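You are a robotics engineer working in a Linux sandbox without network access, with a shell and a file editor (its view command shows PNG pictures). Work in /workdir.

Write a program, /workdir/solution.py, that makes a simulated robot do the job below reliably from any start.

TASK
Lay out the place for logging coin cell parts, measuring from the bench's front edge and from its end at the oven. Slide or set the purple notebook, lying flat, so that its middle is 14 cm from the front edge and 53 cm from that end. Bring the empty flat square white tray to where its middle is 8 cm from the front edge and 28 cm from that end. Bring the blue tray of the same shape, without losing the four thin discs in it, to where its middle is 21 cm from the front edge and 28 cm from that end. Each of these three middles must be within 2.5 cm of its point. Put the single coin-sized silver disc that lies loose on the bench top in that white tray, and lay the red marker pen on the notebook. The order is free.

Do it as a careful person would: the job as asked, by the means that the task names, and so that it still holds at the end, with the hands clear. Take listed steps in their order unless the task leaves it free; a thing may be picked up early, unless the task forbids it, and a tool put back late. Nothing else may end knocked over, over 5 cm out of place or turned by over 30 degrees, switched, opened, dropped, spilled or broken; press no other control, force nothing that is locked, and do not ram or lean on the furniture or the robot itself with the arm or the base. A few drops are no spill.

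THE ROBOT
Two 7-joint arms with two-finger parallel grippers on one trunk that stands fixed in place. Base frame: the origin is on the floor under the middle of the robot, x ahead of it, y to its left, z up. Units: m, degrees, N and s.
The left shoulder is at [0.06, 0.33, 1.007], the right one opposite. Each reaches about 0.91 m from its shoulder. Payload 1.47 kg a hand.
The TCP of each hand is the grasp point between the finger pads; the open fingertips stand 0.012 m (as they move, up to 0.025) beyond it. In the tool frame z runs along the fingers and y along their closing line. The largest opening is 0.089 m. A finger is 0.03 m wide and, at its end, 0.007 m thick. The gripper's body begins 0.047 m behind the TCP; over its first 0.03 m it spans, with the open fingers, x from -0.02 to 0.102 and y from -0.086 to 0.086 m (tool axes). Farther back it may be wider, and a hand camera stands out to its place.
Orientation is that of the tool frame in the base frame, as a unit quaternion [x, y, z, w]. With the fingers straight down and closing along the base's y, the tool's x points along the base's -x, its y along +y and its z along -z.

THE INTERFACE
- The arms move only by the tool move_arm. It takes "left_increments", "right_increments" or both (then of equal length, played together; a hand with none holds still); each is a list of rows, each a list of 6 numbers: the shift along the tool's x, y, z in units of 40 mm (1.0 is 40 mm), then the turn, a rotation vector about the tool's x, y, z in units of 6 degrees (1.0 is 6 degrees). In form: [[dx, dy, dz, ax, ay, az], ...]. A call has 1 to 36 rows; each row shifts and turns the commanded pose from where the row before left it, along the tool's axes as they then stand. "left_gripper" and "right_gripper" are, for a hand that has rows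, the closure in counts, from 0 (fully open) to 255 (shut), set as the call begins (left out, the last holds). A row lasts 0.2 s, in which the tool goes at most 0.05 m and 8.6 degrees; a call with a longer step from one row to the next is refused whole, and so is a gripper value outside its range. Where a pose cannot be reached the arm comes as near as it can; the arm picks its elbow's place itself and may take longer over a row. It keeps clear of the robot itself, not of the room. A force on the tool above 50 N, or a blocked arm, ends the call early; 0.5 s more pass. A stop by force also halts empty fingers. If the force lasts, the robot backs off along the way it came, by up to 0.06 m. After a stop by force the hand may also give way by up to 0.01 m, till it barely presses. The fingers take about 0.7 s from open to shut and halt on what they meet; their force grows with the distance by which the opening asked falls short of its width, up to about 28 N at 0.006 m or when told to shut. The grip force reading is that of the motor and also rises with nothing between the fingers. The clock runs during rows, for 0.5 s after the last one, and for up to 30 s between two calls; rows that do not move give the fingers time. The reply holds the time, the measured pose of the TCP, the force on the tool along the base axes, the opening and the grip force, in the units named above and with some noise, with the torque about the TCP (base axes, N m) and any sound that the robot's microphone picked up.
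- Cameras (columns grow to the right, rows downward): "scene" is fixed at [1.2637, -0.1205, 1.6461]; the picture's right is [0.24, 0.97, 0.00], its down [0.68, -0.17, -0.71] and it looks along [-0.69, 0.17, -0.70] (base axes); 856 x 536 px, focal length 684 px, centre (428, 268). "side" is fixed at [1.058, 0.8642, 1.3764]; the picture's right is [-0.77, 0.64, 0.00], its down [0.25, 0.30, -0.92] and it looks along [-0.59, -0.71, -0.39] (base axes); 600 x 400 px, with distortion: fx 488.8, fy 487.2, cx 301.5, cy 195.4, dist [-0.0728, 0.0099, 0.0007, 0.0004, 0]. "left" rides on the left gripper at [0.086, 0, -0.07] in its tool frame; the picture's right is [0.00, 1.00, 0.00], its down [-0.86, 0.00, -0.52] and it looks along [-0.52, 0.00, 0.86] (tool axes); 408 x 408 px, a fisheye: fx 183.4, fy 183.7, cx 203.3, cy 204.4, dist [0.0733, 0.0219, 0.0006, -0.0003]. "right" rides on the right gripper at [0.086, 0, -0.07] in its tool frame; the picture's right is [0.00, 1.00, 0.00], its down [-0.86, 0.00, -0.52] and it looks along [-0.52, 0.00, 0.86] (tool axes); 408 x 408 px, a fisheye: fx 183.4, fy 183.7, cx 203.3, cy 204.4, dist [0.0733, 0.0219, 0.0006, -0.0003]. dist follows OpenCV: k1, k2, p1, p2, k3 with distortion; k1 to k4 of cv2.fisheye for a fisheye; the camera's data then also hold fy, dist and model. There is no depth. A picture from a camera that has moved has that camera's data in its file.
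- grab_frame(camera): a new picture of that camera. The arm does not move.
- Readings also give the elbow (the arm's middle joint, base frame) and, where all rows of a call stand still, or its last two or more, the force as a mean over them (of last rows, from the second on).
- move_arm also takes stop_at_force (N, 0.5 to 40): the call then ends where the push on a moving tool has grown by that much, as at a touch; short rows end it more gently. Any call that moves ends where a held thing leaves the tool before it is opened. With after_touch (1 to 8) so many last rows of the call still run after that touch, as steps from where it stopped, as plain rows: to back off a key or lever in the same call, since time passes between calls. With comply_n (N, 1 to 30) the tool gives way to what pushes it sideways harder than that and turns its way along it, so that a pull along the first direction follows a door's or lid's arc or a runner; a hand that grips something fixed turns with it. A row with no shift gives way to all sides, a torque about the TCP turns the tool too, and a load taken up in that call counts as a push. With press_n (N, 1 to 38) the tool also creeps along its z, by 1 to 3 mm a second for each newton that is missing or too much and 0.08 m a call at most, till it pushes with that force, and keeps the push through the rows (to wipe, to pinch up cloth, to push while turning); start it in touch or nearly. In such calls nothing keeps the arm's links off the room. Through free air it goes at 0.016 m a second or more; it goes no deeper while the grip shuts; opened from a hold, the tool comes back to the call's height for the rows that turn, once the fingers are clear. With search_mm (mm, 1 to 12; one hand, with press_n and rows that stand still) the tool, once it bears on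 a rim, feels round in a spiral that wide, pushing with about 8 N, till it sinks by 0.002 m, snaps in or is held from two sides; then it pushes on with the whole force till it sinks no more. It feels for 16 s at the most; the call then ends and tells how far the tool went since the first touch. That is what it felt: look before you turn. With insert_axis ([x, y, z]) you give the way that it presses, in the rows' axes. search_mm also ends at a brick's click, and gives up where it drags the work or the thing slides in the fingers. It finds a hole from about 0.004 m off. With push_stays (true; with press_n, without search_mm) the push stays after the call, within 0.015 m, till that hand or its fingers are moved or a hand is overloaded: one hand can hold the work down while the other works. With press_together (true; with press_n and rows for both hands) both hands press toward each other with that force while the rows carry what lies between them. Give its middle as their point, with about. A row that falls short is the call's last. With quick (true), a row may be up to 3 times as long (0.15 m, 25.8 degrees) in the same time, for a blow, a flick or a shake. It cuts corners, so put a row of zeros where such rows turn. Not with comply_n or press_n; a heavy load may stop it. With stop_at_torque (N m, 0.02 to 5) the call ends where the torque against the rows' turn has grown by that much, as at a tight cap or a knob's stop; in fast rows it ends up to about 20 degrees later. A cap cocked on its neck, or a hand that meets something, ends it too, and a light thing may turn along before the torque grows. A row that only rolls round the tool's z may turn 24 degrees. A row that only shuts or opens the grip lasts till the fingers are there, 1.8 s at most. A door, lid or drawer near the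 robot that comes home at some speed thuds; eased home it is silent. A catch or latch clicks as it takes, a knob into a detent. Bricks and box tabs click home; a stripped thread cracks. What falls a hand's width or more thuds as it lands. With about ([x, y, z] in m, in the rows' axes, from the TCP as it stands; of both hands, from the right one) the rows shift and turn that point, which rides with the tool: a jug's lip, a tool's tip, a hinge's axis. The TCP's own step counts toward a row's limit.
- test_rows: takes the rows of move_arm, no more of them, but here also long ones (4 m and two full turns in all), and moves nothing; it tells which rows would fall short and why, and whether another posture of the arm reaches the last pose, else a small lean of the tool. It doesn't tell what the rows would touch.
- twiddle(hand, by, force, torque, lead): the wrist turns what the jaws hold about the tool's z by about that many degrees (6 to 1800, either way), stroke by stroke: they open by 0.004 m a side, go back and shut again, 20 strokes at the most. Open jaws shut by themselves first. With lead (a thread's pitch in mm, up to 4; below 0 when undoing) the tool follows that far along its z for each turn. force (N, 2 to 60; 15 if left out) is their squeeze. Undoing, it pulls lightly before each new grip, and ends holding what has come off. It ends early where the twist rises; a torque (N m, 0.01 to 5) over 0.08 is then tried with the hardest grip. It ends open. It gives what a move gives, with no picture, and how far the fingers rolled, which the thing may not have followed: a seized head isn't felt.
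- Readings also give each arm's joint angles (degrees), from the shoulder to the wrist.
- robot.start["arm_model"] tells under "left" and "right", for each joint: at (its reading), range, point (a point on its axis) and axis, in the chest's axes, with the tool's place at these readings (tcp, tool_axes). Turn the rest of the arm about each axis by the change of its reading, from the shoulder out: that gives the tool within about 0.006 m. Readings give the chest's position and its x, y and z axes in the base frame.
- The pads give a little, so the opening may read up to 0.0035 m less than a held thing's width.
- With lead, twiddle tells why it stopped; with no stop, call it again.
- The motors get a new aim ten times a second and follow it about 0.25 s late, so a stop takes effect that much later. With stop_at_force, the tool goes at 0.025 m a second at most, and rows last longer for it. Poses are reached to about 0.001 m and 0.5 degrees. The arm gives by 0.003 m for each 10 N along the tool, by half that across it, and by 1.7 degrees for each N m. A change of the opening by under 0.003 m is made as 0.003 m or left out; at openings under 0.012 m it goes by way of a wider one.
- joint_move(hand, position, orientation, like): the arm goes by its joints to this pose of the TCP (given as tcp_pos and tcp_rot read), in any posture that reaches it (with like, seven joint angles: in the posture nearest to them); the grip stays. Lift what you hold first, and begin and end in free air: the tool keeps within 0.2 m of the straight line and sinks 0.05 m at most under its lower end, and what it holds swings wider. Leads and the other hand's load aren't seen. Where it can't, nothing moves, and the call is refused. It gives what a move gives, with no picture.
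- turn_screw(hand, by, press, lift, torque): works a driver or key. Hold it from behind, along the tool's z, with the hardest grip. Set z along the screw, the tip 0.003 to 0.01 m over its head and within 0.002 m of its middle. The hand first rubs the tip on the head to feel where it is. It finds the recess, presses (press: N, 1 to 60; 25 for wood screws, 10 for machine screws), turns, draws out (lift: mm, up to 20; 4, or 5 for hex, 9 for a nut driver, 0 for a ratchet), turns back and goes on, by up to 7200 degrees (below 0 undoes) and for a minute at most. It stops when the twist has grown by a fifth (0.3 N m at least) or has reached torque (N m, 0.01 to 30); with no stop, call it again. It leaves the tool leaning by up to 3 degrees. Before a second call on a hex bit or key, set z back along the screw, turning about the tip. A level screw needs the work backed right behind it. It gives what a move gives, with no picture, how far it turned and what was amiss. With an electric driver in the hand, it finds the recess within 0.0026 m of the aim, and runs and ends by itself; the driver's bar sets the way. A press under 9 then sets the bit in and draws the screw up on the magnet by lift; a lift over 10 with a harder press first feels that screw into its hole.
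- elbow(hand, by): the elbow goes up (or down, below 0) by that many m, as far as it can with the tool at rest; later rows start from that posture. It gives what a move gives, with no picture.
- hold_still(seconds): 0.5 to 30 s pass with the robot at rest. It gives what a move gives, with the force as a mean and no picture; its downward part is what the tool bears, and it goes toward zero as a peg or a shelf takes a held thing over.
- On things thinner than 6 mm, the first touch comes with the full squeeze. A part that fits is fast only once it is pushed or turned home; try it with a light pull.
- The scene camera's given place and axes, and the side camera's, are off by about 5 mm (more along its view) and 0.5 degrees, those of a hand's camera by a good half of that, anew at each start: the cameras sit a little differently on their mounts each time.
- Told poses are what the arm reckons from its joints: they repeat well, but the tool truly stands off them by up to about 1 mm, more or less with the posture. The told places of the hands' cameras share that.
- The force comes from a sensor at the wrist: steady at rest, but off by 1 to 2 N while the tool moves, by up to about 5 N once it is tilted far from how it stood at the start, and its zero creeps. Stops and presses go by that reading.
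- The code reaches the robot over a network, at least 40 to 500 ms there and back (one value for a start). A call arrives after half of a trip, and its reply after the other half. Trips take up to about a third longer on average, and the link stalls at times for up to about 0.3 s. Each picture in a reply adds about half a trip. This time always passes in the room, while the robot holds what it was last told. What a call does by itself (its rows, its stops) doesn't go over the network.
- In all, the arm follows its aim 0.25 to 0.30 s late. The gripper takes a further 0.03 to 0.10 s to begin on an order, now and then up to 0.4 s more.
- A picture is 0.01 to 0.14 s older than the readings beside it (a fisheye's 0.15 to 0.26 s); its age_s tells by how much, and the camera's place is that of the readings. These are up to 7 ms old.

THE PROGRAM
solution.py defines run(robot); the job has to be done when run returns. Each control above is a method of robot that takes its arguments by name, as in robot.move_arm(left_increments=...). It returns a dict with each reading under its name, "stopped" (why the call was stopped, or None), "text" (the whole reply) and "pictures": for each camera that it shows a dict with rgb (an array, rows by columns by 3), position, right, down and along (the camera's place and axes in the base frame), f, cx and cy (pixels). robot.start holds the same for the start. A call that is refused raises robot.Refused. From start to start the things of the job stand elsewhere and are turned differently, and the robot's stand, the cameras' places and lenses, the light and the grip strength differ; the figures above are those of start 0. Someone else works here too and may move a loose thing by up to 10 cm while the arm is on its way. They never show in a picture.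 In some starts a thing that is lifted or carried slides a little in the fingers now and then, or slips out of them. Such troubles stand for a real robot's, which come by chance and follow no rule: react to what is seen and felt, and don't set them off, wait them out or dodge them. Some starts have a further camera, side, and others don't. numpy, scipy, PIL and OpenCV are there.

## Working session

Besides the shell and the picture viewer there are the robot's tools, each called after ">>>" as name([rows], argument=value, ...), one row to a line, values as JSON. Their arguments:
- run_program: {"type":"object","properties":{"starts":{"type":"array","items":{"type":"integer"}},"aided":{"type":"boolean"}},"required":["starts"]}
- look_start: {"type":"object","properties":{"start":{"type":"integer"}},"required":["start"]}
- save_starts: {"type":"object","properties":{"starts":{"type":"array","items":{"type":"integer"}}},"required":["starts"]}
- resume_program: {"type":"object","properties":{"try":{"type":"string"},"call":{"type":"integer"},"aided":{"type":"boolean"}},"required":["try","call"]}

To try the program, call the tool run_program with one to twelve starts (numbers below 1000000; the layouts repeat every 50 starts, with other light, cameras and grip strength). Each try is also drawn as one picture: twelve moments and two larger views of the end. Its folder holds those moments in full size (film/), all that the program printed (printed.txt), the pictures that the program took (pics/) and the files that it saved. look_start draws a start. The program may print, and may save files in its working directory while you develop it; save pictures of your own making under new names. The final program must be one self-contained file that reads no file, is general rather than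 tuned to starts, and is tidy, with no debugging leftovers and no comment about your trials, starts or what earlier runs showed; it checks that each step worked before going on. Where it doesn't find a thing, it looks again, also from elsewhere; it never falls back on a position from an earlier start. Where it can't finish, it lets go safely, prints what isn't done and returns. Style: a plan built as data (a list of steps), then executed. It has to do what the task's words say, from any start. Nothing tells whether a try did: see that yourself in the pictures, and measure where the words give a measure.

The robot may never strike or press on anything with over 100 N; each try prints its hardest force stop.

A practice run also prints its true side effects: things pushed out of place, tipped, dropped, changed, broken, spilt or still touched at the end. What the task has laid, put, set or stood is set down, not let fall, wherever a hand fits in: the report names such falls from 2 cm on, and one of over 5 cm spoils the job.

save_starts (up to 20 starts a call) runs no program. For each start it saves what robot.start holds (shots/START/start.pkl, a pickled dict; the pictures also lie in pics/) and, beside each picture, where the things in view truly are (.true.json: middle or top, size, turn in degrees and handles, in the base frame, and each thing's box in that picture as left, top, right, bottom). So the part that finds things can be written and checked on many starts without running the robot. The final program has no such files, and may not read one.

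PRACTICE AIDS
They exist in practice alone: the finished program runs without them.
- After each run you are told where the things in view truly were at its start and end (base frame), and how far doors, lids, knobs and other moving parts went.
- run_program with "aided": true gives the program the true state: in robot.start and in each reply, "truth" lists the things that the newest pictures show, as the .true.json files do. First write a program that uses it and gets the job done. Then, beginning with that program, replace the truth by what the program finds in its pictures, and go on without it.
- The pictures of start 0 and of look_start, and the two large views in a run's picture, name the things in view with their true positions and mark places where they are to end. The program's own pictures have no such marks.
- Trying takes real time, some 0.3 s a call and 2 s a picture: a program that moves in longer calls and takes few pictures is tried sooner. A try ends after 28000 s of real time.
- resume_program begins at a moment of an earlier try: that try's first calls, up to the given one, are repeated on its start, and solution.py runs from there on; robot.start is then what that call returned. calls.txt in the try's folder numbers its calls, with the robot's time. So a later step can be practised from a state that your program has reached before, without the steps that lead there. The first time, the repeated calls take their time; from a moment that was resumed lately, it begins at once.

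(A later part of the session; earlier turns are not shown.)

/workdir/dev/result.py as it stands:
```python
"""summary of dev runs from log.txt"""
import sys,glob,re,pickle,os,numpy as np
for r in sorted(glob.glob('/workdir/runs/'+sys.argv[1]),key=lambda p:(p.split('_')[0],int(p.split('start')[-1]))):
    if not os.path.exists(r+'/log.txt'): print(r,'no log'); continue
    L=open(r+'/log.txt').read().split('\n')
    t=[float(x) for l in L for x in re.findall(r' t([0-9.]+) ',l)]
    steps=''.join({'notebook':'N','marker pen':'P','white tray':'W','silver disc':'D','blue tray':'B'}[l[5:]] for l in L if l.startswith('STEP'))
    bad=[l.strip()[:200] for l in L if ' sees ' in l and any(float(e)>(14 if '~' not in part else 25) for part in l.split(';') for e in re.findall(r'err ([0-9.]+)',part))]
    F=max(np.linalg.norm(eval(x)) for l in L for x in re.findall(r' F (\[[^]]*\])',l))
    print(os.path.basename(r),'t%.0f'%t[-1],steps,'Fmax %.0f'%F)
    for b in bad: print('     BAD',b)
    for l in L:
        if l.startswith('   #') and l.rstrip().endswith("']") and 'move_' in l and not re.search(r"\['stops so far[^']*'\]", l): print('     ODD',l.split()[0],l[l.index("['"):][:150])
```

```bash
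cd /workdir; cat src/b_vision.py
```

```text
# ---------------------------------------------------------------- pictures

CELL = 0.001              # of a plan view
COARSEST = 0.004          # pixels that cover more of the bench than this are not used
FINE = 0.002              # pixels of a hand camera up to this size are good to measure and grip by
THIN_DISC = 0.016         # diameter
HUES = {NOTEBOOK: 58, BLUE_TRAY: 142, PEN: -3}     # of (log red/green, log blue/green)
COVER_WIDTH = 0.148                                # of the notebook without its spiral
PEN_MARKS = (0.044, -0.065)                        # red cap and red tail, from the pen's middle

# In a hand camera's picture, in focal lengths from its centre; the left half mirrors the right.
FISHEYE_RIM = 1.2
GRIPPER_BODY = 0.57                                # hides all that is lower in the picture
FINGER_EDGE = np.array([(0.377, 0.453), (0.352, 0.346), (0.399, 0.185), (0.420, 0.170),
                        (0.470, 0.170), (0.521, 0.279), (0.592, 0.401)])
FINGER_TIP = np.array([0.003, 0.047, 0.008])       # of the open gripper, in the tool's axes


def pixels_at(image, places, interpolation=cv2.INTER_LINEAR):
    return cv2.remap(image, np.float32(places), None, interpolation)


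class View:
    """A picture with its camera, and which of its pixels are free of the robot's own hand."""

    def __init__(self, picture, on_hand=False):
        self.picture, self.on_hand = picture, on_hand
        self.logs = np.log(np.float32(picture["rgb"]) + 6)
        self.origin = np.array(picture["position"], dtype=float)
        self.axes = np.array([picture[name] for name in ("right", "down", "along")], dtype=float)
        self.focal = np.array([picture["f"], picture.get("fy") or picture["f"]])
        self.centre = np.array([picture["cx"], picture["cy"]])
        self.free = np.pad(np.ones(np.subtract(self.logs.shape[:2], 2), np.uint8), 1)
        if on_hand:
            rows, columns = np.indices(self.free.shape)
            x, y = (columns - self.centre[0]) / self.focal[0], (rows - self.centre[1]) / self.focal[1]
            self.free[(np.hypot(x, y) > FISHEYE_RIM) | (y > GRIPPER_BODY)] = 0

    def hide(self, corners):
        """Mark what a convex body with these corners covers."""
        cv2.fillConvexPoly(self.free, cv2.convexHull(np.int32(np.round(self.project(corners)))), 0)

    def project(self, points):
        """Pixels of points in the base frame; far outside the picture for those out of sight."""
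        x, y, z = np.moveaxis((points - self.origin) @ self.axes.T, -1, 0)
        k = np.zeros(5)
        if self.picture.get("dist") is not None:
            k[:len(self.picture["dist"])] = self.picture["dist"]
        if self.picture.get("model") == "fisheye":
            r = np.maximum(np.hypot(x, y), 1e-9)
            angle = np.arctan2(r, z)
            scale = angle * np.polyval([*k[3::-1], 1.0], angle ** 2) / r
            x, y, lost = x * scale, y * scale, angle > 1.4
        else:
            x, y = x / np.maximum(z, 1e-3), y / np.maximum(z, 1e-3)
            r2 = x * x + y * y
            scale = np.polyval([k[4], k[1], k[0], 1.0], r2)
            x, y, lost = (x * scale + 2 * k[2] * x * y + k[3] * (r2 + 2 * x * x),
                          y * scale + 2 * k[3] * x * y + k[2] * (r2 + 2 * y * y), r2 > 1.2)
        return np.where(lost[..., None], -1000.0, self.centre + self.focal * np.stack([x, y], -1))

    def pixel_size(self, xy, z):
        """The longer side of a pixel on the level z."""
        height = self.origin[2] - z
        return (np.sum((xy - self.origin[:2]) ** 2, axis=-1) + height ** 2) / height / self.focal[0]

    def sample(self, xy, z):
        """Log brightness and two log colour ratios at a grid of places, and which are in sight."""
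        pixels = self.project(np.dstack([xy, np.full(xy.shape[:2], z)]))
        logs = pixels_at(self.logs, pixels)
        tones = np.dstack([logs.mean(axis=-1), logs[..., [0, 2]] - logs[..., [1]]])
        return tones, pixels_at(self.free, pixels, cv2.INTER_NEAREST) > 0


def mount_offset(view, tcp, axes):
    """How far a hand camera sits from its told place (tool axes), by where it shows the open
    fingers; and how clearly it shows them, from 0 to 1."""
    light = cv2.GaussianBlur(view.logs.mean(axis=-1), (0, 0), 0.7)
    starts, runs = FINGER_EDGE[:-1], np.diff(FINGER_EDGE, axis=0)
    edge = np.vstack([starts + t * runs for t in np.arange(0.5, 6) / 6]) * view.focal
    normals = np.tile(1.2 * turned(runs, -90) / np.linalg.norm(runs, axis=1)[:, None], (6, 1))
    shifts = np.array(list(product(np.arange(-14, 14.1, 0.5), repeat=2)))
    tips, shown, clarity = [], [], 1.0
    for side in (-1, 1):
        outside, inside = (pixels_at(light, view.centre + shifts[:, None] + (edge + way * normals) * (side, 1))
                           for way in (1, -1))
        matches = np.tanh(2 * (outside - inside)).mean(axis=1)
        tips.append(tcp + axes @ (FINGER_TIP * (1, side, 1)))
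        shown.append(view.project(tips[-1]) + shifts[matches.argmax()])
        clarity = min(clarity, matches.max())
    fit = least_squares(lambda offset: (view.project(tips - axes @ offset) - shown).ravel(), np.zeros(3))
    return fit.x, float(clarity)


def grown(mask, by):
    """The mask widened on all sides, or narrowed if `by` is below zero."""
    kernel = cv2.getStructuringElement(cv2.MORPH_ELLIPSE, (2 * round(abs(by) / CELL) + 1,) * 2)
    return (cv2.dilate if by > 0 else cv2.erode)(np.uint8(mask), kernel) > 0


def blobs(mask, least, most):
    """The connected parts of a mask with an area between the bounds, the largest first."""
    _, labels, stats, _ = cv2.connectedComponentsWithStats(np.uint8(mask))
    areas = stats[1:, cv2.CC_STAT_AREA] * CELL ** 2
    return [labels == i + 1 for i in np.argsort(-areas) if least <= areas[i] <= most]


class Plan:
    """The free strip in a picture, redrawn as from straight above, with the bench's grey as zero."""

    def __init__(self, view, bench):
        self.view, self.bench, self.level = view, bench, SHAPES[DISC].height
        depths, alongs = np.arange(-0.06, STRIP_DEPTH + 0.07, CELL), np.arange(-0.06, STRIP_LENGTH, CELL)
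        near = view.pixel_size(bench.at(STRIP_DEPTH / 2, alongs), bench.z) < 1.2 * COARSEST
        self.xy = bench.at(*np.meshgrid(depths, alongs[near] if near.sum() > 100 else alongs, indexing="ij"))
        tones, in_sight = view.sample(self.xy, bench.z + self.level)
        self.valid = in_sight & (view.pixel_size(self.xy, bench.z) < COARSEST)
        self.on_bench = self.valid & (bench.measure(self.xy).min(axis=-1) > -0.003)
        grey = self.on_bench & (np.abs(tones[..., 1:]).max(axis=-1) < 0.25)
        self.tones = cv2.GaussianBlur(tones - (np.median(tones[grey], axis=0) if grey.any() else 0), (0, 0), 0.7)
        self.light = self.tones[..., 0]
        self.chroma = np.linalg.norm(self.tones[..., 1:], axis=-1)
        self.hue = np.degrees(np.arctan2(self.tones[..., 2], self.tones[..., 1]))

    def coloured(self, name, chroma):
        return self.valid & (self.chroma > chroma) & (np.abs(self.hue - HUES[name]) < 26)

    def moved_to(self, xy, level):
        """Where what is drawn at xy really is, if it is that high over the bench."""
        foot, height = self.view.origin[:2], self.view.origin[2] - self.bench.z
        return foot + (xy - foot) * (height - level) / (height - self.level)

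    def is_close(self, spot):
        return self.view.on_hand and self.view.pixel_size(spot.xy, self.bench.z) < FINE


# ---------------------------------------------------------------- finding the bench

def first_edge(view, z, start, outward, span):
    """The nearest long straight edge across the way from start: a point on it and its normal."""
    ways, across = np.arange(0, 0.42, CELL), np.arange(*span, 2 * CELL)
    edges = []
    for angle in outward + np.arange(-6, 7):
        xy = start + turned(np.dstack(np.meshgrid(ways, across, indexing="ij")), angle)
        tones, in_sight = view.sample(xy, z)
        plain = ~grown(np.abs(tones[..., 1:]).max(axis=-1) > 0.45, 0.005)
        tones = cv2.blur(tones * np.float32([1, 2, 2]), (5, 3))
        in_sight = in_sight[6:] & in_sight[:-6]
        steps = np.linalg.norm(tones[6:] - tones[:-6], axis=-1) * in_sight * plain[3:-3]
        long = (steps > 0.08).sum(axis=1) > 0.72 * np.maximum(in_sight.sum(axis=1), 60)
        if long.any():
            first = max(np.argmax(long), 4)
            strengths = np.sqrt(np.minimum(steps[first:first + 8], 0.6)).sum(axis=1)
            band = slice(first + strengths.argmax() - 4, first + strengths.argmax() + 5)
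            rows, columns = np.nonzero(steps[band] > np.maximum(0.08, 0.75 * steps[band].max(axis=0)))
            edges.append((ways[first], strengths.max(), xy[3:-3][band][rows, columns]))
    if not edges:
        return None
    nearest = min(way for way, _, _ in edges)
    points = max((edge for edge in edges if edge[0] < nearest + 0.02), key=lambda edge: edge[1])[2]
    middle = points.mean(axis=0)
    return middle, outward + wrap(bearing(np.linalg.svd(points - middle, full_matrices=False)[2][1]) - outward, 180)


def find_bench(view, z):
    """The bench's corner in a picture taken from over the bench near it, or None."""
    start = view.origin[:2] + (0.08, 0.0)
    front = first_edge(view, z, start, 180, (-0.30, 0.04))
    end = front and first_edge(view, z, np.array([front[0][0], start[1]]), -90, (0.015, 0.26))
    if not end or abs(front[1] - end[1] - 270) > 2.5:
        return None
    yaw = 0.7 * (front[1] - 180) + 0.3 * (end[1] + 90)
    return Bench(front[0] + unit(yaw + 90) * ((end[0] - front[0]) @ unit(yaw + 90)), yaw, z)


# ---------------------------------------------------------------- finding the things

def fit_box(plan, blob, edges, shape):
    """Fit a thing's outline to a blob's; return the share of it that is borne out, and the spot."""
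    hull = cv2.convexHull(cv2.findNonZero(np.uint8(blob)))
    rim = cv2.polylines(np.zeros(blob.shape, np.uint8), [hull], True, 1) > 0
    points = plan.xy[rim & edges & grown(blob, 0.002)][::2]
    if len(points) < 30:
        return 0.0, None
    middle, _, angle = cv2.minAreaRect(np.float32(plan.moved_to(plan.xy[rim], shape.height) / CELL))
    fits = []
    for yaw, levels in product((angle, angle + 90), ([1.0], [0.0, 0.5, 1.0])):
        rays = [plan.moved_to(points, level * shape.height) for level in levels]

        def misfit(pose):
            return np.min([Spot(shape, pose[:2] * CELL, pose[2]).gap(ray) for ray in rays], axis=0) / CELL

        pose = least_squares(misfit, [*middle, yaw], loss="cauchy", f_scale=2.0, max_nfev=30).x
        spot = Spot(shape, pose[:2] * CELL, float(wrap(pose[2], 180)))
        gaps = np.linalg.norm(spot.outline()[:, None] - np.vstack(rays), axis=-1).min(axis=1)
        fits.append((np.mean(gaps < 0.005) * np.mean(np.exp(-(misfit(pose) / 3.0) ** 2)), spot))
    return max(fits, key=lambda fit: fit[0])


def find_box(plan, masks, edges, shape):
    """The best fit of a thing to a blob of the masks, whose outlines count where `edges` is set."""
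    area = shape.length * shape.width
    fits = [fit_box(plan, blob, edges, shape) for mask in masks for blob in blobs(mask, 0.3 * area, 1.8 * area)]
    fits = [(fit, spot) for fit, spot in fits if fit > 0.45 and plan.bench.in_strip(spot.xy, -0.005)]
    return max(fits, key=lambda pair: pair[0])[1] if fits else None


def find_notebook(plan):
    covers = [grown(grown(plan.coloured(NOTEBOOK, chroma), -0.003), 0.003) for chroma in (0.12, 0.25)]
    joined = [grown(grown(cover, 0.015), -0.015) for cover in covers]
    cover = find_box(plan, joined, grown(plan.valid, -0.004), replace(SHAPES[NOTEBOOK], width=COVER_WIDTH))
    return cover and replace(cover, shape=SHAPES[NOTEBOOK])


def notebook_lies_at(plan, spot):
    """Whether the purple in a picture from very near matches the part of that outline which is in sight."""
    inside = plan.valid & (spot.gap(plan.moved_to(plan.xy, spot.top)) < 0)
    purple = plan.coloured(NOTEBOOK, 0.12)
    return (inside & purple).sum() > 0.62 * (inside | purple).sum()


def find_blue_tray(plan):
    masks = [plan.coloured(BLUE_TRAY, chroma) for chroma in (0.2, 0.35)]
    return find_box(plan, masks, grown(plan.valid, -0.004), TRAY_SHAPE)


def find_white_tray(plan):
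    masks = [plan.on_bench & (plan.chroma < 0.2) & (plan.light > light) for light in np.arange(-0.15, 1.1, 0.15)]
    sharp = cv2.morphologyEx(plan.light, cv2.MORPH_GRADIENT, np.ones((5, 5), np.uint8)) > 0.18
    plain = ~grown(plan.coloured(NOTEBOOK, 0.15) | plan.coloured(BLUE_TRAY, 0.15), 0.004)
    return find_box(plan, masks, grown(plan.on_bench, -0.004) & sharp & plain, TRAY_SHAPE)


def set_on(bases, spot_at):
    """The spot that spot_at(foot) gives on the first base which holds it, or else on the bench."""
    for base in bases:
        spot = spot_at(base.foot + base.shape.floor)
        if base.holds(spot):
            return spot
    return spot_at(0.0)


def find_pen(plan, known):
    """The pen by its red cap, which must be wholly in sight, and its small red tail."""
    shape, (to_cap, to_tail) = SHAPES[PEN], PEN_MARKS
    bases = [known[NOTEBOOK]] if NOTEBOOK in known else []
    cut = grown(~plan.valid, 0.002)
    for large, small in combinations(blobs(grown(plan.coloured(PEN, 0.4), 0.002), 0.8e-4, 40e-4)[:6], 2):
        if large.sum() * CELL ** 2 < 6e-4 or (large & cut).any():
            continue
        cap, tail = plan.xy[large].mean(axis=0), plan.xy[small].mean(axis=0)
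        middle = cap + (tail - cap) * to_cap / (to_cap - to_tail)
        spot = set_on(bases, lambda foot: Spot(
            shape, plan.moved_to(middle, foot + shape.height / 2), bearing(cap - tail), foot))
        apart = distance(*plan.moved_to(np.array([cap, tail]), spot.foot + shape.height / 2))
        if abs(apart - (to_cap - to_tail)) < 0.012 and plan.bench.in_strip(spot.xy, -0.005):
            return spot
    return None


def circles(plan, diameter):
    """Uncoloured circles of that size on the strip, the best first: a score from 0 to 1, the centre,
    and how much the inside differs from the ground round it."""
    tones = cv2.GaussianBlur(plan.tones * np.float32([1, 1.5, 1.5]), (0, 0), 0.6)
    slopes = cv2.Sobel(tones, cv2.CV_32F, 1, 0, scale=1 / 8) + 1j * cv2.Sobel(tones, cv2.CV_32F, 0, 1, scale=1 / 8)
    power = (np.abs(slopes) ** 2).sum(axis=-1)
    grain = 6 * np.median(power[plan.on_bench]) + 0.006 ** 2
    # An edge is kept by its doubled angle, so that dark on light counts like light on dark.
    edges = np.complex64((slopes ** 2).sum(axis=-1) / (power + grain) * plan.valid)
    radius, span = diameter / 2 / CELL, np.arange(-14, 15)
    offsets = span + 1j * span[:, None]
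    ring = np.exp(-((np.abs(offsets) - radius) / 1.5) ** 2)
    kernel = np.complex64(ring / ring.sum() * np.exp(2j * np.angle(offsets)))
    votes = cv2.filter2D(edges.real, -1, kernel.real) + cv2.filter2D(edges.imag, -1, kernel.imag)
    peaks = (votes > 0.2) & (votes == cv2.dilate(votes, np.ones((15, 15), np.uint8)))
    peaks &= grown(plan.valid, -diameter / 2) & plan.bench.in_strip(plan.xy)
    rays = unit(np.arange(0, 360, 7.5)).T

    def around(image, cell, radii):
        places = np.int32(np.round(cell + np.multiply.outer(radii, rays[:, ::-1])))
        return image[tuple(np.moveaxis(np.clip(places, 0, np.subtract(image.shape[:2], 1)), -1, 0))]

    found = []
    for cell in np.argwhere(peaks):
        rim = (around(edges, cell, radius + np.linspace(-1.2, 1.6, 5)) * (rays @ (1, -1j)) ** 2).real.max(axis=0)
        weaker_arcs = np.sort(rim.reshape(12, -1).mean(axis=1))[:7].mean()
        clutter = np.abs(around(edges, cell, [1, 2.5, 4])).mean() + np.median(np.abs(around(edges, cell, radius + 7)))
        face, ground = radius * np.array([0.2, 0.4, 0.6]), radius + np.array([4, 6, 8])
        inside, outside = (np.median(around(tones, cell, radii), axis=(0, 1)) for radii in (face, ground))
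        if around(plan.chroma, cell, face).mean() < 0.25:
            found.append((weaker_arcs - 0.3 * clutter, plan.xy[tuple(cell)], distance(inside, outside)))
    return sorted(found, key=lambda circle: -circle[0])


def find_disc(plan, known):
    """The best circle of the disc's size that is no ring stain and not in the blue tray.

    A faint one counts only where the disc was last, and never among the notebook's lettering.
    """
    shape = SHAPES[DISC]
    bases = [known[name] for name in (WHITE_TRAY, NOTEBOOK) if name in known]
    tinted = [plan.xy[plan.coloured(name, 0.15)] for name in (BLUE_TRAY, NOTEBOOK)]
    for score, xy, contrast in circles(plan, shape.length):
        spot = set_on(bases, lambda foot: Spot(shape, plan.moved_to(xy, foot + shape.height), 0.0, foot))
        on_blue, on_purple = (np.sum(np.linalg.norm(cells - xy, axis=-1) < 0.016) > 80 for cells in tinted)
        stain = contrast < 0.06 and spot.foot == 0
        if stain or on_blue or any(known[name].gap(spot.xy) < 0 for name in (BLUE_TRAY, PEN) if name in known):
            continue
        expected = DISC in known and distance(known[DISC].xy, spot.xy) < 0.012
        if score > (0.52 if on_purple else 0.25 if expected else 0.42):
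            return spot
    return None


def count_thin_discs(plan, tray):
    """How many thin discs lie in the tray, or None if its floor is not well in sight."""
    floor = tray.gap(plan.xy) < -2 * TRAY_WALL
    if not plan.is_close(tray) or not plan.valid[floor].all():
        return None
    return sum(score > 0.3 and tray.gap(xy) < -2 * TRAY_WALL for score, xy, _ in circles(plan, THIN_DISC))


def find_things(plan, seen):
    """The things that a picture shows, by name; `seen` holds where they were last."""
    if not plan.on_bench.any():
        return {}
    finders = {NOTEBOOK: find_notebook, BLUE_TRAY: find_blue_tray, WHITE_TRAY: find_white_tray}
    found = {name: spot for name, find in finders.items() if (spot := find(plan))}
    for name, find in ((PEN, find_pen), (DISC, find_disc)):
        if spot := find(plan, {**seen, **found}):
            found[name] = spot
    return found
```

```bash
cd /workdir; cat src/c_hands.py
```

```text
# ---------------------------------------------------------------- hands

FULL_OPENING = 0.0888
OPENING_PER_COUNT = 0.00035
FINGER_WIDTH, FINGER_THICKNESS = 0.030, 0.010
HEEL = np.array([-FINGER_WIDTH / 2, 0.0, 0.025])   # fingertip edge away from the camera, tool axes
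CAMERA = np.array([0.086, 0.0, -0.07])
BODY = np.array([[0.102, 0.025, -0.047], [0.102, -0.025, -0.047], [0.02, 0.086, -0.047],
                 [0.02, -0.086, -0.047], [-0.02, 0.086, -0.047], [-0.02, -0.086, -0.047],
                 [-0.06, 0.0, -0.08]])             # the gripper's outermost low points
SHOULDERS = {"left": np.array([0.06, 0.33, 1.007]), "right": np.array([0.06, -0.33, 1.007])}
WRIST_BACK, WRIST_OFFSET = 0.247, 0.076            # from the TCP to the wrist's centre
WRIST_REACH = (0.30, 0.628)                        # of that centre from the shoulder
WRIST_TURN = 130                                   # of the hand from the arm's bearing
LEANS = (0, 10, 15, 20, 25, 30, 35, 40)


def finger_parts(opening):
    """Corners of the blade and of the linkage of one finger, in the tool's axes, with some margin."""
    y, z = opening / 2, np.interp(opening, [0.04, 0.068, FULL_OPENING], [0.025, 0.019, 0.012])
    blade = [(y - 0.002, z + 0.002), (y + 0.010, z + 0.002), (y - 0.002, z - 0.045), (y + 0.018, z - 0.045)]
    linkage = [(y - 0.002, z - 0.040), (y + 0.028, z - 0.036), (0.035, -0.06), (0.09, -0.06)]
    return [np.array([(x, *corner) for corner in part for x in (-half, half)])
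            for part, half in ((blade, 0.017), (linkage, 0.021))]


@dataclass(frozen=True, eq=False)
class Stance:
    """A pose of a hand whose fingers point down and close along a level line.

    The camera side looks along `facing`. The fingers lean that way by `lean`, which lengthens
    the reach and lifts the camera. `heel` is then the lowest point of the fingers.
    """
    heel: np.ndarray
    facing: float
    lean: float

    @classmethod
    def gripping(cls, xy, z, facing, lean, depth=0.0):
        """With the middle of the pads' contact, `depth` over the tips, above xy."""
        slope = np.tan(np.radians(lean))
        back = min(FINGER_WIDTH, depth * (1 / slope - slope)) / 2 if lean else FINGER_WIDTH / 2
        return cls(np.append(xy - back * unit(facing), z), facing, lean)

    @property
    def axes(self):
        (cf, sf), (cl, sl) = unit(self.facing), unit(self.lean)
        return np.array([[cf * cl, sf, cf * sl], [sf * cl, -cf, sf * sl], [sl, 0.0, -cl]])

    @property
    def tcp(self):
        return self.heel - self.axes @ HEEL

    def at_height(self, z):
        return replace(self, heel=np.append(self.heel[:2], z))

    def towards(self, other, t):
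        return Stance(self.heel + t * (other.heel - self.heel),
                      self.facing + t * (other.facing - self.facing), self.lean + t * (other.lean - self.lean))

    def is_like(self, other):
        return distance(self.tcp, other.tcp) < 0.012 and abs(wrap(self.facing - other.facing, 180)) < 20

    def fingers(self, opening):
        """Points on the ground plan of both fingers."""
        across = np.array([0, FINGER_THICKNESS]) + opening / 2
        points = list(product(np.linspace(-0.003, FINGER_WIDTH, 4), [*across, *-across]))
        return self.heel[:2] + turned(points, self.facing)

    def intrusion(self, bench):
        """How far the gripper's body reaches into the equipment behind the free strip."""
        points = self.tcp + BODY @ self.axes.T
        depth, height = bench.measure(points[:, :2])[:, 0], points[:, 2] - bench.z
        low = np.minimum(depth - STRIP_DEPTH, LOW_GEAR[1] - height)
        return float(max(np.maximum(low, depth - LOW_GEAR[0]).max(), 0.0))


class Hand:
    """One arm with its gripper and camera."""

    def __init__(self, robot, side):
        self.robot, self.side = robot, side
        self.shoulder = SHOULDERS[side]
        self.reading = robot.start
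        self.aim = self.measured()
        self.holding = None
        self.home = Stance(self.shoulder + [0.36, 0.0, 0.05], 0.0, 0.0)
        self.mount, self.mount_clarity = np.zeros(3), 0.55
        if side in robot.start["pictures"]:
            self.view(robot.start["pictures"][side])

    def measured(self):
        axes = Rotation.from_quat(self.reading[f"{self.side}_tcp_rot"]).as_matrix()
        return np.array(self.reading[f"{self.side}_tcp_pos"]), axes

    @property
    def opening(self):
        return self.reading[f"{self.side}_grip_width"]

    @property
    def stance(self):
        tcp, axes = self.aim
        lean = float(np.degrees(np.arcsin(axes[2, 0])))
        return Stance(tcp + axes @ HEEL, self.facing_near(tcp[:2], bearing(axes[:2, 0])), lean)

    def bearing_of(self, xy):
        return bearing(xy - self.shoulder[:2])

    def facing_near(self, xy, facing):
        """The same facing, counted from the arm's bearing, round which the wrist can turn."""
        return self.bearing_of(xy) + wrap(facing - self.bearing_of(xy))

    def reaches(self, stance):
        fingers = stance.axes[:, 2]
        wrist = stance.tcp - WRIST_BACK * fingers - self.shoulder
        along = wrist @ fingers
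        stretch = np.hypot(along, np.linalg.norm(wrist - along * fingers) - WRIST_OFFSET)
        turn = abs(stance.facing - self.bearing_of(stance.heel[:2]))
        return WRIST_REACH[0] < stretch < WRIST_REACH[1] and turn <= WRIST_TURN

    def unfold(self):
        """Go home in the elbow-up posture, in which every joint has room both ways."""
        self.reading = self.robot.joint_move(
            hand=self.side, position=self.home.tcp.tolist(), like=[0, 0, 0, 100, 0, 80, 0],
            orientation=Rotation.from_matrix(self.home.axes).as_quat().tolist())
        self.aim = self.measured()

    def _rows(self, stances, speed):
        """Rows of move_arm through the stances, and the pose that they end in."""
        stride, swing = 0.2 * speed, min(8.0, 50 * speed + 1)
        (tcp, axes), last, rows = self.aim, self.stance, []
        for stance in stances:
            turn = np.hypot(stance.facing - last.facing, stance.lean - last.lean)
            way = distance(stance.heel, last.heel) + np.radians(turn) * np.linalg.norm(HEEL)
            n = int(max(way / stride, turn / swing)) + 1
            for between in (last.towards(stance, (i + 1) / n) for i in range(n)):
                shift = axes.T @ (between.tcp - tcp) / 0.04
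                spin = Rotation.from_matrix(axes.T @ between.axes).as_rotvec(degrees=True) / 6
                rows.append([*shift.tolist(), *spin.tolist()])
                tcp, axes = between.tcp, between.axes
            last = stance
        return rows, (tcp, axes)

    def _play(self, stances, speed, **options):
        """Move through the stances; tell why the move was stopped, if it was."""
        rows, end = self._rows(stances, speed)
        for i in range(0, len(rows), 36):
            self.reading = self.robot.move_arm(**{f"{self.side}_increments": rows[i:i + 36]}, **options)
            if self.reading["stopped"]:
                break
        arrived = not self.reading["stopped"] and distance(self.measured()[0], end[0]) < 0.004
        self.aim = end if arrived and "press_n" not in options else self.measured()
        return self.reading["stopped"]

    def go(self, *stances, speed=0.2):
        """Move through free air, and make sure of the arrival and of what is held."""
        for _ in range(3):
            stopped = self._play(stances, speed)
            self.check_hold()
            if distance(self.measured()[0], stances[-1].tcp) < 0.005:
                return
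            if stopped and ("force" in stopped or "blocked" in stopped):
                break
            stances = stances[-1:]
        raise Trouble(f"the {self.side} hand did not get where it was sent ({stopped})")

    def lower(self, z, force=3.0):
        """Go down slowly to z or to a touch; tell whether it touched."""
        stopped = self._play([self.stance.at_height(z)], 0.015, stop_at_force=force)
        self.check_hold()
        return bool(stopped)

    def rise(self, z):
        if self.stance.heel[2] < z - 0.002:
            self.go(self.stance.at_height(z), speed=0.1)

    def drag(self, stance, force):
        """Press straight down and move level to the stance."""
        press = {"press_n": force, "insert_axis": (-self.stance.axes[2]).tolist()}
        self._play([self.stance] * 3, 0.05, **press)
        if distance(stance.heel[:2], self.stance.heel[:2]) > 0.002:
            if self._play([stance.at_height(self.stance.heel[2])], 0.05, stop_at_force=15.0, **press):
                raise Trouble(f"the {self.side} hand caught on something")

    def open_to(self, opening):
        self.holding = None
        if abs(self.opening - opening) > 0.002:
            self._set_gripper(round((FULL_OPENING - opening) / OPENING_PER_COUNT))

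    def close_on(self, grip):
        self._set_gripper(255)
        self.holding = grip
        self.check_hold()

    def check_hold(self):
        if self.holding and not self.holding.held[0] <= self.opening <= self.holding.held[1]:
            raise Trouble(f"the {self.side} hand has no proper hold (opening {self.opening:.4f} m)")

    def _set_gripper(self, counts):
        self.reading = self.robot.move_arm(
            **{f"{self.side}_increments": [[0.0] * 6], f"{self.side}_gripper": int(counts)})

    def view(self, picture=None):
        """A picture of this hand's camera, whose mount is gauged by the clearest sight of the fingers."""
        view = View(picture or self.robot.grab_frame(camera=self.side)["pictures"][self.side], on_hand=True)
        tcp, axes = self.measured()
        if self.opening > FULL_OPENING - 0.001:
            offset, clarity = mount_offset(view, tcp, axes)
            if clarity > self.mount_clarity:
                self.mount, self.mount_clarity = offset, clarity
        view.origin += axes @ self.mount
        for part, side in product(finger_parts(self.opening), (-1, 1)):
            view.hide(tcp + (part * (1, side, 1)) @ axes.T)
        return view

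    def stance_to_see(self, xy, z):
        """A stance with the camera at height z, as nearly over xy as the arm can bring it."""
        facing = self.bearing_of(xy)
        for beyond, lean in product(sorted(np.arange(-0.5, 0.2, 0.02), key=lambda b: abs(b - 0.025)), (15, 25, 35)):
            stance = Stance(np.append(xy + beyond * unit(facing), z), facing, lean)
            stance = replace(stance, heel=stance.heel + stance.axes @ (HEEL - CAMERA))
            if self.reaches(stance):
                return stance
        raise Trouble(f"the {self.side} hand cannot get a view of that place")
```

```bash
cd /workdir; cat src/d_job.py
```

```text
# ---------------------------------------------------------------- choosing grips and ways

@dataclass(frozen=True, eq=False)
class Transfer:
    """One way for a hand to bring a thing from one spot to another."""
    hand: Hand
    start: Spot
    end: Spot
    pick: Stance

    def stance_at(self, spot):
        """The hand's stance when the thing is at that spot."""
        turn = spot.yaw - self.start.yaw
        xy = spot.xy + turned(self.pick.heel[:2] - self.start.xy, turn)
        return Stance(np.append(xy, self.pick.heel[2] + spot.foot - self.start.foot),
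                      self.pick.facing + turn, self.pick.lean)

    def gets_to(self, bench, spots):
        """Whether the arm reaches the thing at all these spots, clear of the equipment."""
        return all(self.hand.reaches(stance.at_height(stance.heel[2] + HOVER)) and not stance.intrusion(bench)
                   for stance in map(self.stance_at, spots))

    @property
    def strain(self):
        """A cost of leaning, turning and stretching."""
        twist = abs(self.pick.facing - self.hand.bearing_of(self.start.xy))
        stretch = sum(distance(spot.xy, self.hand.shoulder[:2]) for spot in (self.start, self.end))
        return 0.02 * self.pick.lean + 0.003 * abs(self.end.yaw - self.start.yaw) + 0.004 * twist + stretch


def cheapest(choices):
    return min(choices, key=lambda choice: choice[0])[1] if choices else None


def room_at(points, others):
    return float(min((other.gap(points).min() for other in others), default=1.0))


def crowding(points, others):
    """A cost that rises steeply as the points come near other things."""
    return 6 * max(0.0, 1 - room_at(points, others) / 0.012) ** 2


def holds_on(name, spot):
    """What suits the thing: a point to close on, a facing of the hand and a cost."""
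    if name == DISC:
        return [(spot.xy, facing, 0.0) for facing in range(0, 360, 15)]
    if name == PEN:
        return [(spot.xy + shift * unit(spot.yaw), spot.yaw + flip, 30 * abs(shift))
                for shift in (0.0, -0.02, 0.02, -0.035, 0.035) for flip in (0, 180)]
    walls = (np.array([spot.shape.length, spot.shape.width] * 2) - TRAY_WALL) / 2
    return [(spot.xy + half * unit(spot.yaw + 90 * i), spot.yaw + 90 * i + flip, 0.0)
            for i, half in enumerate(walls) for flip in (90, -90)]


def turns_of(name, spot, yaw):
    """Turns that the thing may make on its way, each with a cost; square to yaw is best."""
    if name == DISC:
        return [(turn, 0.0) for turn in (0, -25, 25, -50, 50)]
    period = 180 if name == PEN else 90
    square = (yaw - spot.yaw) % period
    return [(square, 0.0), (square - period, 0.0)] + [(turn, 1.0) for turn in (0, -30, 30)]


def choose_transfer(hands, bench, name, start, goal, others, bumps=()):
    """The hand, hold, lean and turn that bring the thing to its goal with most room to spare, or None.

    Holds like the stances in `bumps`, in which the fingers met something, are avoided.
    """
    grip = GRIPS[name]
    beside_start = [other for other in others if not other.holds(start) and not start.holds(other)]
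    beside_goal = [other for other in others if not other.holds(goal) and not start.holds(other)]
    z, choices = bench.z + start.foot + grip.tips, []
    for hand, (xy, facing, hold_cost), (turn, turn_cost) in product(
            hands, holds_on(name, start), turns_of(name, start, goal.yaw)):
        end = replace(goal, yaw=start.yaw + turn)
        picks = (Stance.gripping(xy, z, hand.facing_near(xy, facing), lean, grip.depth)
                 for lean in LEANS if lean <= grip.max_lean)
        pick = next((pick for pick in picks if Transfer(hand, start, end, pick).gets_to(bench, (start, end))), None)
        if pick is None or room_at(pick.fingers(grip.approach), beside_start) < 0.001:
            continue
        transfer, fingers = Transfer(hand, start, end, pick), pick.fingers(grip.approach)
        cost = (hold_cost + turn_cost + transfer.strain + 3 * sum(map(pick.is_like, bumps))
                + crowding(fingers, beside_start) + np.mean(bench.measure(fingers).min(axis=-1) < 0)
                + crowding(np.vstack([transfer.stance_at(end).fingers(grip.release), end.outline()]), beside_goal))
        choices.append((cost, transfer))
    return cheapest(choices)


def choose_way(bench, transfer, grip, others):
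    """The stops of a low way that passes over as few other things as it can."""
    start, end = transfer.start, transfer.end
    others = [other for other in others if not start.holds(other)]
    middle = replace(end, xy=(start.xy + end.xy) / 2, yaw=(start.yaw + end.yaw) / 2)
    detours = [replace(middle, xy=middle.xy + size * unit(angle))
               for size, angle in product((0.04, 0.08, 0.12), range(0, 360, 45))]
    ways = [[start, end]] + [[start, via, end] for via in detours
                             if bench.in_strip(via.outline(), 0.01).all() and transfer.gets_to(bench, [via])]
    choices = []
    for stops in ways:
        points = np.vstack([part for spot in sweep(stops)
                            for part in (spot.outline(), transfer.stance_at(spot).fingers(grip.held[1]))])
        under = [other for other in others if other.gap(points).min() < 0.008]
        foot = max([start.foot, end.foot] + [other.top for other in under]) + CARRY_GAP
        length = sum(distance(a.xy, b.xy) for a, b in zip(stops, stops[1:]))
        choices.append((len(under) + length, [replace(stop, foot=foot) for stop in stops]))
    return cheapest(choices)


def choose_press(hands, bench, name, stops, others):
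    """The hand and stance that draw the thing through the stops, pressing near its middle, or None."""
    press, start = PRESSES[name], stops[0]
    higher = [other for other in others if other.top > start.top - 0.003]
    upright = [(bench.yaw + turn, 0, 0.6 * abs(unit(turn)[0])) for turn in range(-120, 121, 30)]
    choices = []
    for hand, shift in product(hands, press.off_middle):
        outward = hand.bearing_of(start.xy)
        leaning = [(outward + turn, lean, 1.0) for turn in (0, -25, 25) for lean in LEANS[1:]]
        for facing, lean, cost in upright + leaning:
            pick = Stance.gripping(start.xy - shift * unit(outward), bench.z + start.top, facing, lean)
            transfer = Transfer(hand, start, stops[-1], pick)
            if transfer.gets_to(bench, stops):
                fingers = np.vstack([transfer.stance_at(spot).fingers(press.opening) for spot in sweep(stops)])
                choices.append((cost + 20 * shift + transfer.strain + crowding(fingers, higher), transfer))
    return cheapest(choices)


def free_spots(bench, wanted, others, room):
    """The spots that keep that much room from the others, the nearest to the wanted one first."""
    spots = [replace(wanted, xy=bench.at(depth, along), foot=0.0)
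             for depth, along in product(np.arange(0.05, 0.25, 0.015), np.arange(0.05, 0.9, 0.015))]
    for spot in sorted(spots, key=lambda spot: distance(spot.xy, wanted.xy)):
        if bench.in_strip(spot.outline(), 0.025).all() and all(spot.clearance(other) > room for other in others):
            yield spot
    raise Trouble("there is no free place on the bench")


# ---------------------------------------------------------------- the job

class Job:
    """What is known of the bench and the things, and the actions that PLAN is made of."""

    def __init__(self, robot):
        self.robot = robot
        self.troubles = (Trouble, robot.Refused)
        self.left, self.right = Hand(robot, "left"), Hand(robot, "right")
        self.hands = (self.left, self.right)
        self.bench = None
        self.z = BENCH_HEIGHT
        self.seen = {}
        self.settled = set()
        self.bumps = []
        self.thin_discs = None

    # Moving between places

    def travel(self, hand, stance):
        """Bring an open hand to a stance at hover height or above, with the other hand out of its way."""
        for other in self.hands:
            if other is not hand:
                self.send_home(other)
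        hand.rise(self.z + HOVER)
        hand.go(stance.at_height(max(stance.heel[2], self.z + HOVER)))
        hand.open_to(FULL_OPENING)

    def send_home(self, hand):
        if distance(hand.stance.heel, hand.home.heel) > 0.02:
            hand.rise(self.z + HOVER)
            hand.go(hand.home)

    def let_go(self, hand):
        """Set down whatever the hand may hold, lift the hand clear and open it."""
        grip, hand.holding = hand.holding, None
        if grip and hand.opening >= grip.held[0]:
            hand.lower(self.z + grip.tips - 0.004)
            hand.open_to(min(FULL_OPENING, max(grip.release, hand.opening + 0.008)))
        hand.rise(self.z + HOVER)
        hand.open_to(FULL_OPENING)

    # Looking

    def look(self, view, names=SHAPES):
        """Note which of these things a picture shows; return those that it shows from close by."""
        plan = Plan(view, self.bench)
        found = {name: spot for name, spot in find_things(plan, self.seen).items() if name in names}
        close = {name: spot for name, spot in found.items() if plan.is_close(spot)}
        self.seen = {**found, **self.seen, **close}
        if BLUE_TRAY in close and (count := count_thin_discs(plan, close[BLUE_TRAY])) is not None:
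            self.thin_discs = count
        return close

    def view_of(self, xy, height, hand=None):
        hand = hand or min(self.hands, key=lambda hand: distance(xy, hand.shoulder[:2]))
        self.travel(hand, hand.stance_to_see(xy, self.z + height))
        return hand.view()

    def inspect(self, name, hand=None):
        """Look from above, then aslant, where the thing was last seen; tell whether it is there."""
        height = 0.25 if name == NOTEBOOK else 0.19
        return any(name in self.look(self.view_of(self.seen[name].xy + offset, height, hand))
                   for offset in ((0.0, 0.0), (-0.03, 0.07), (0.02, -0.07)))

    def search_views(self, near):
        """Pictures of the whole strip, first from high up and then from lower down."""
        high = [(0.17, along, 0.27) for along in (0.2, 0.45, 0.7, 0.95)]
        low = [(depth, along, 0.18) for along in np.arange(0.12, 1.0, 0.16) for depth in (0.08, 0.22)]
        for places in (high, low):
            for depth, along, height in sorted(places, key=lambda place: distance(self.bench.at(*place[:2]), near)):
                yield self.view_of(self.bench.at(depth, along), height)
            for camera in self.robot.start["pictures"]:
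                if camera not in SHOULDERS:
                    yield View(self.robot.grab_frame(camera=camera)["pictures"][camera])

    def locate(self, name, hand=None):
        """Where the thing is now, by a close look; it is searched for if it is not where it was."""
        if name in self.seen and self.inspect(name, hand):
            return self.seen[name]
        near = self.seen.pop(name).xy if name in self.seen else self.bench.at(0.17, 0.4)
        for view in self.search_views(near):
            self.look(view)
            if name in self.seen and self.inspect(name):
                return self.seen[name]
            self.seen.pop(name, None)
        raise Trouble(f"the {name} is not to be seen")

    def expect(self, name, spot):
        if distance(self.seen[name].xy, spot.xy) > SURPRISE:
            raise Trouble(f"the {name} is not where it was last seen")

    def note_move(self, name, start, end):
        """Until a picture tells better, a moved thing and what lay on it are where they were brought."""
        turn = end.yaw - start.yaw
        for other, spot in self.seen.items():
            if start.holds(spot):
                self.seen[other] = replace(spot, xy=end.xy + turned(spot.xy - start.xy, turn), yaw=spot.yaw + turn)
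        self.seen[name] = end

    def survey(self, alongs):
        """Look over the strip from above, and then for each thing that was not seen from close by."""
        close = {name for along in alongs for name in self.look(self.view_of(self.bench.at(0.15, along), 0.24))}
        for name in SHAPES:
            if name not in close:
                try:
                    self.locate(name)
                except Trouble as trouble:
                    print(trouble)

    # Getting ready

    def prepare(self):
        self.unfold_arms()
        for _ in range(2):
            self.measure_bench()
            self.survey((0.18, 0.42, 0.75))
            if abs(self.feel_bench()) < 0.004:
                break

    def unfold_arms(self):
        waiting = list(self.hands)
        for hand in self.hands * 2:
            if hand in waiting:
                try:
                    hand.unfold()
                    waiting.remove(hand)
                except self.robot.Refused:
                    hand.go(replace(hand.stance, heel=hand.home.heel))
        if waiting:
            raise Trouble("an arm cannot get into its working posture")

    def measure_bench(self):
        """Find the bench's corner in pictures from two places that agree about it."""
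        hand, views, sightings = self.right, [], []
        for offset in ((0.49, 0.11), (0.48, 0.03), (0.56, 0.07), (0.43, 0.07), (0.50, -0.06),
                       (0.52, 0.20), (0.62, 0.02), (0.42, -0.06), (0.62, 0.16)):
            views.append(self.view_of(hand.shoulder[:2] + offset, 0.27, hand))
            bench = find_bench(views[-1], self.z)
            if bench is None:
                continue
            for other in sightings:
                if distance(other.corner, bench.corner) < 0.008 and abs(other.yaw - bench.yaw) < 1.0:
                    self.bench = Bench((other.corner + bench.corner) / 2, (other.yaw + bench.yaw) / 2, self.z)
                    for view in views:
                        self.look(view)
                    return
            sightings.append(bench)
        raise Trouble("the bench's corner is not to be seen")

    def feel_bench(self):
        """Touch a free place to learn the bench's height; return by how much it was off."""
        hand = self.right
        wanted = Spot(SHAPES[DISC], self.bench.at(0.08, 0.28))
        for _ in range(3):
            free = next(free_spots(self.bench, wanted, self.seen.values(), 0.045))
            self.travel(hand, Stance.gripping(free.xy, self.z + HOVER, hand.bearing_of(free.xy), 0))
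            self.look(hand.view())
            if all(free.clearance(other) > 0.03 for other in self.seen.values()):
                break
        hand.open_to(0.02)
        touched = hand.lower(self.z - 0.03)
        error = hand.stance.heel[2] - self.z
        if touched:
            self.z += error
            self.bench = replace(self.bench, z=self.z)
        self.let_go(hand)
        return error if touched else 0.0

    # Working through the plan

    def others(self, name):
        return [spot for other, spot in self.seen.items() if other != name]

    def goal(self, step):
        shape = SHAPES[step.thing]
        if step.point:
            return Spot(shape, self.bench.at(*step.point), self.bench.yaw)
        base = self.seen[step.onto]
        return Spot(shape, base.xy, base.yaw, base.foot + base.shape.floor)

    def is_done(self, step):
        """Whether the newest pictures show the thing in its place."""
        spot = self.seen.get(step.thing)
        if spot is None:
            return False
        if step.onto:
            return step.onto in self.seen and self.seen[step.onto].gap(spot.outline()).max() < 0.002
        error = distance(spot.xy, self.bench.at(*step.point))
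        if error <= AIM_TOLERANCE:
            self.settled.add(step)
        return step in self.settled and error <= KEEP_TOLERANCE

    def execute(self, plan):
        """Always do the first step that the pictures do not show done; then look at all afresh."""
        tries = dict.fromkeys(plan, TRIES)

        def next_step():
            return next((step for step in plan if tries[step] and not self.is_done(step)), None)

        for _ in range(REVIEWS):
            while step := next_step():
                tries[step] -= 1
                try:
                    self.attempt(step)
                except self.troubles as trouble:
                    print(f"{step.thing}: {trouble}")
                    if any(name not in self.seen for name in (step.thing, step.onto) if name):
                        tries[step] //= 4
            self.survey((0.53, 0.28))
            if next_step() is None:
                return

    def attempt(self, step):
        """Do a step once. If that goes wrong, let go and see where the thing has got to."""
        for name in (step.thing, step.onto):
            if name and name not in self.seen:
                self.locate(name)
        try:
            {"slide": self.slide, "carry": self.carry}[step.action](step)
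        except self.troubles as trouble:
            print(f"{step.thing}: {trouble}")
            for hand in self.hands:
                self.let_go(hand)
            if step.thing in self.seen:
                self.locate(step.thing)

    def clear(self, name, area):
        """Put aside a thing that lies in the area which this one needs; tell whether there was one."""
        trays = [self.seen[tray] for tray in (WHITE_TRAY, BLUE_TRAY) if tray in self.seen]
        for other, spot in self.seen.items():
            loose = other not in (name, NOTEBOOK) and not any(tray.holds(spot) for tray in trays)
            if loose and min(spot.clearance(part) for part in area) < 0.008:
                aside = next(free_spots(self.bench, replace(spot, yaw=self.bench.yaw), self.others(other) + area, 0.03))
                self.move_by_hand(other, lambda: aside)
                return True
        return False

    # Sliding

    def slide(self, step):
        """Draw the thing forward, away from what lies at the back, and then along to its point."""
        start, goal = self.locate(step.thing), self.goal(step)
        depth, along = self.bench.measure(start.xy)
        stops = [start, replace(start, xy=self.bench.at(min(depth, step.point[0]), along)),
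                 replace(goal, yaw=start.yaw + wrap(goal.yaw - start.yaw, 90))]
        if not self.is_done(step) and not self.clear(step.thing, sweep(stops)):
            self.draw(step.thing, stops)

    def draw(self, name, stops):
        """Press on the thing with the fingertips and draw it through the stops, watching that it follows."""
        press, start = PRESSES[name], stops[0]
        transfer = choose_press(self.hands, self.bench, name, stops, self.others(name))
        if transfer is None:
            raise Trouble(f"the {name} is out of reach")
        hand, top = transfer.hand, self.z + start.top
        self.travel(hand, transfer.pick.at_height(self.z + HOVER))
        self.look(hand.view())
        self.expect(name, start)
        start = replace(start, xy=self.seen[name].xy)
        hand.open_to(press.opening)
        hand.go(transfer.stance_at(start).at_height(top + 0.015), speed=0.08)
        if not hand.lower(top - 0.010):
            raise Trouble(f"the fingers did not meet the {name}")
        if hand.stance.heel[2] > top + 0.004:
            raise Trouble(f"the fingers met something over the {name}")
        spots = sweep([start] + stops[1:], stride=0.1)
        for spot, ahead in zip(spots, spots[1:]):
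            self.expect_under(hand, name, spot)
            hand.drag(transfer.stance_at(ahead), press.force)
            self.note_move(name, spot, ahead)
        self.let_go(hand)
        self.locate(name, hand)

    def expect_under(self, hand, name, spot):
        """The fingers hide much of what they press on, but a picture still tells if it is elsewhere."""
        if name != NOTEBOOK:
            self.look(hand.view(), [name])
            self.expect(name, spot)
        elif not notebook_lies_at(Plan(hand.view(), self.bench), spot):
            raise Trouble(f"the {name} is not squarely under the fingers")

    def draw_free(self, name, goal):
        """Draw a thing that is too far off or hemmed in to a spot from which a hand can easily take it."""
        thought = self.seen[name]
        start, others = self.locate(name), self.others(name)
        self.expect(name, thought)
        for spot in free_spots(self.bench, start, others, 0.03):
            beyond = replace(spot, xy=spot.xy + 0.025 * unit(self.bench.yaw))
            if (distance(spot.xy, start.xy) > SURPRISE
                    and all(passed.clearance(other) > min(0.008, start.clearance(other) - 0.001)
                            for passed in sweep([start, spot]) for other in others)
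                    and choose_transfer(self.hands, self.bench, name, beyond, goal, others)):
                return self.draw(name, [start, spot])

    # Carrying

    def carry(self, step):
        if step.onto or not self.clear(step.thing, [self.goal(step)]):
            self.move_by_hand(step.thing, lambda: self.goal(step), step.onto)

    def move_by_hand(self, name, goal, onto=None):
        """Pick a thing up, carry it low and set it down; goal() tells where, by the newest pictures."""
        def transfer_by(hands):
            return choose_transfer(hands, self.bench, name, self.seen[name], goal(), self.others(name), self.bumps)

        transfer = transfer_by(self.hands)
        if transfer:
            self.hover_over(name, transfer)
            transfer = transfer_by([transfer.hand])
        if transfer is None and name in PRESSES:
            return self.draw_free(name, goal())
        if transfer is None:
            raise Trouble(f"no hand can take the {name} from where it lies to its place")
        hand, stops = transfer.hand, choose_way(self.bench, transfer, GRIPS[name], self.others(name))
        self.take(name, transfer)
        hand.go(transfer.stance_at(stops[0]), speed=0.04)
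        hand.go(*map(transfer.stance_at, stops[1:]), speed=0.08)
        if onto and onto in self.look(hand.view(), [onto]) and distance(goal().xy, transfer.end.xy) > SURPRISE:
            hand.go(*map(transfer.stance_at, stops[-2::-1]), speed=0.08)
            raise Trouble(f"the {onto} has moved")
        self.set_down(name, transfer)

    def hover_over(self, name, transfer):
        """Hold the open hand over the thing and see from there that it is where it was thought."""
        hand = transfer.hand
        self.travel(hand, transfer.pick.at_height(self.z + transfer.start.foot + HOVER))
        if name not in self.look(hand.view()):
            self.locate(name, hand)
        self.expect(name, transfer.start)

    def take(self, name, transfer):
        """Lower the fingers round the thing, see that it is still there, and close them."""
        grip, hand, level = GRIPS[name], transfer.hand, transfer.pick.heel[2]
        self.travel(hand, transfer.pick.at_height(self.z + transfer.start.foot + HOVER))
        hand.open_to(grip.approach)
        hand.lower(level - 0.006 if grip.tips == 0 else level)
        if hand.stance.heel[2] > level + 0.0025:
            self.bumps.append(transfer.pick)
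            raise Trouble("the fingers met something on their way down")
        self.look(hand.view(), [name])
        self.expect(name, transfer.start)
        hand.close_on(grip)

    def set_down(self, name, transfer):
        """Lower the thing until it bears, let go, and see where it lies."""
        hand, level = transfer.hand, transfer.stance_at(transfer.end).heel[2]
        hand.lower(level - 0.006, force=2.5)
        self.note_move(name, transfer.start, transfer.end)
        if hand.stance.heel[2] > level + 0.006:
            raise Trouble(f"something is in the place for the {name}")
        hand.open_to(GRIPS[name].release)
        hand.rise(self.z + transfer.end.foot + HOVER)
        hand.open_to(FULL_OPENING)
        if name not in self.look(hand.view()):
            self.locate(name, hand)

    # Ending

    def finish(self):
        for hand in self.hands:
            try:
                self.let_go(hand)
                self.send_home(hand)
            except self.troubles as trouble:
                print(trouble)

    def report(self, plan):
        faults = [f"the {step.thing} is not in its place" for step in plan if not self.is_done(step)]
        if self.thin_discs not in (None, THIN_DISCS):
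            faults.append(f"{self.thin_discs} of {THIN_DISCS} thin discs are seen in the {BLUE_TRAY}")
        print("Not done: " + "; ".join(faults) if faults else "Done: everything is in its place.")


def run(robot):
    job = Job(robot)
    try:
        job.prepare()
        job.execute(PLAN)
    except job.troubles as trouble:
        print(trouble)
    finally:
        job.finish()
    job.report(PLAN)
```

```bash
cd /workdir; python3 dev/result.py '016*'; ls runs | tail -15
```

```text
016_start27 t232 NPWDDBB Fmax 11
016_start50 t303 NPPWDDDB Fmax 12
016_start51 t200 NPWDDB Fmax 11
016_start52 t222 NPWWDDB Fmax 12
016_start53 t212 NPPWDB Fmax 12
016_start57 t216 NPWDDB Fmax 12
016_start62 t198 NPWDB Fmax 11
016_start72 t236 NPWDDB Fmax 11
016_start74 t263 NNPWDDB Fmax 11
016_start76 t202 NPWDDB Fmax 11
014_start28
014_start29
015_start27
015_start60
015_start75
016_start27
016_start50
016_start51
016_start52
016_start53
016_start57
016_start62
016_start72
016_start74
016_start76
```

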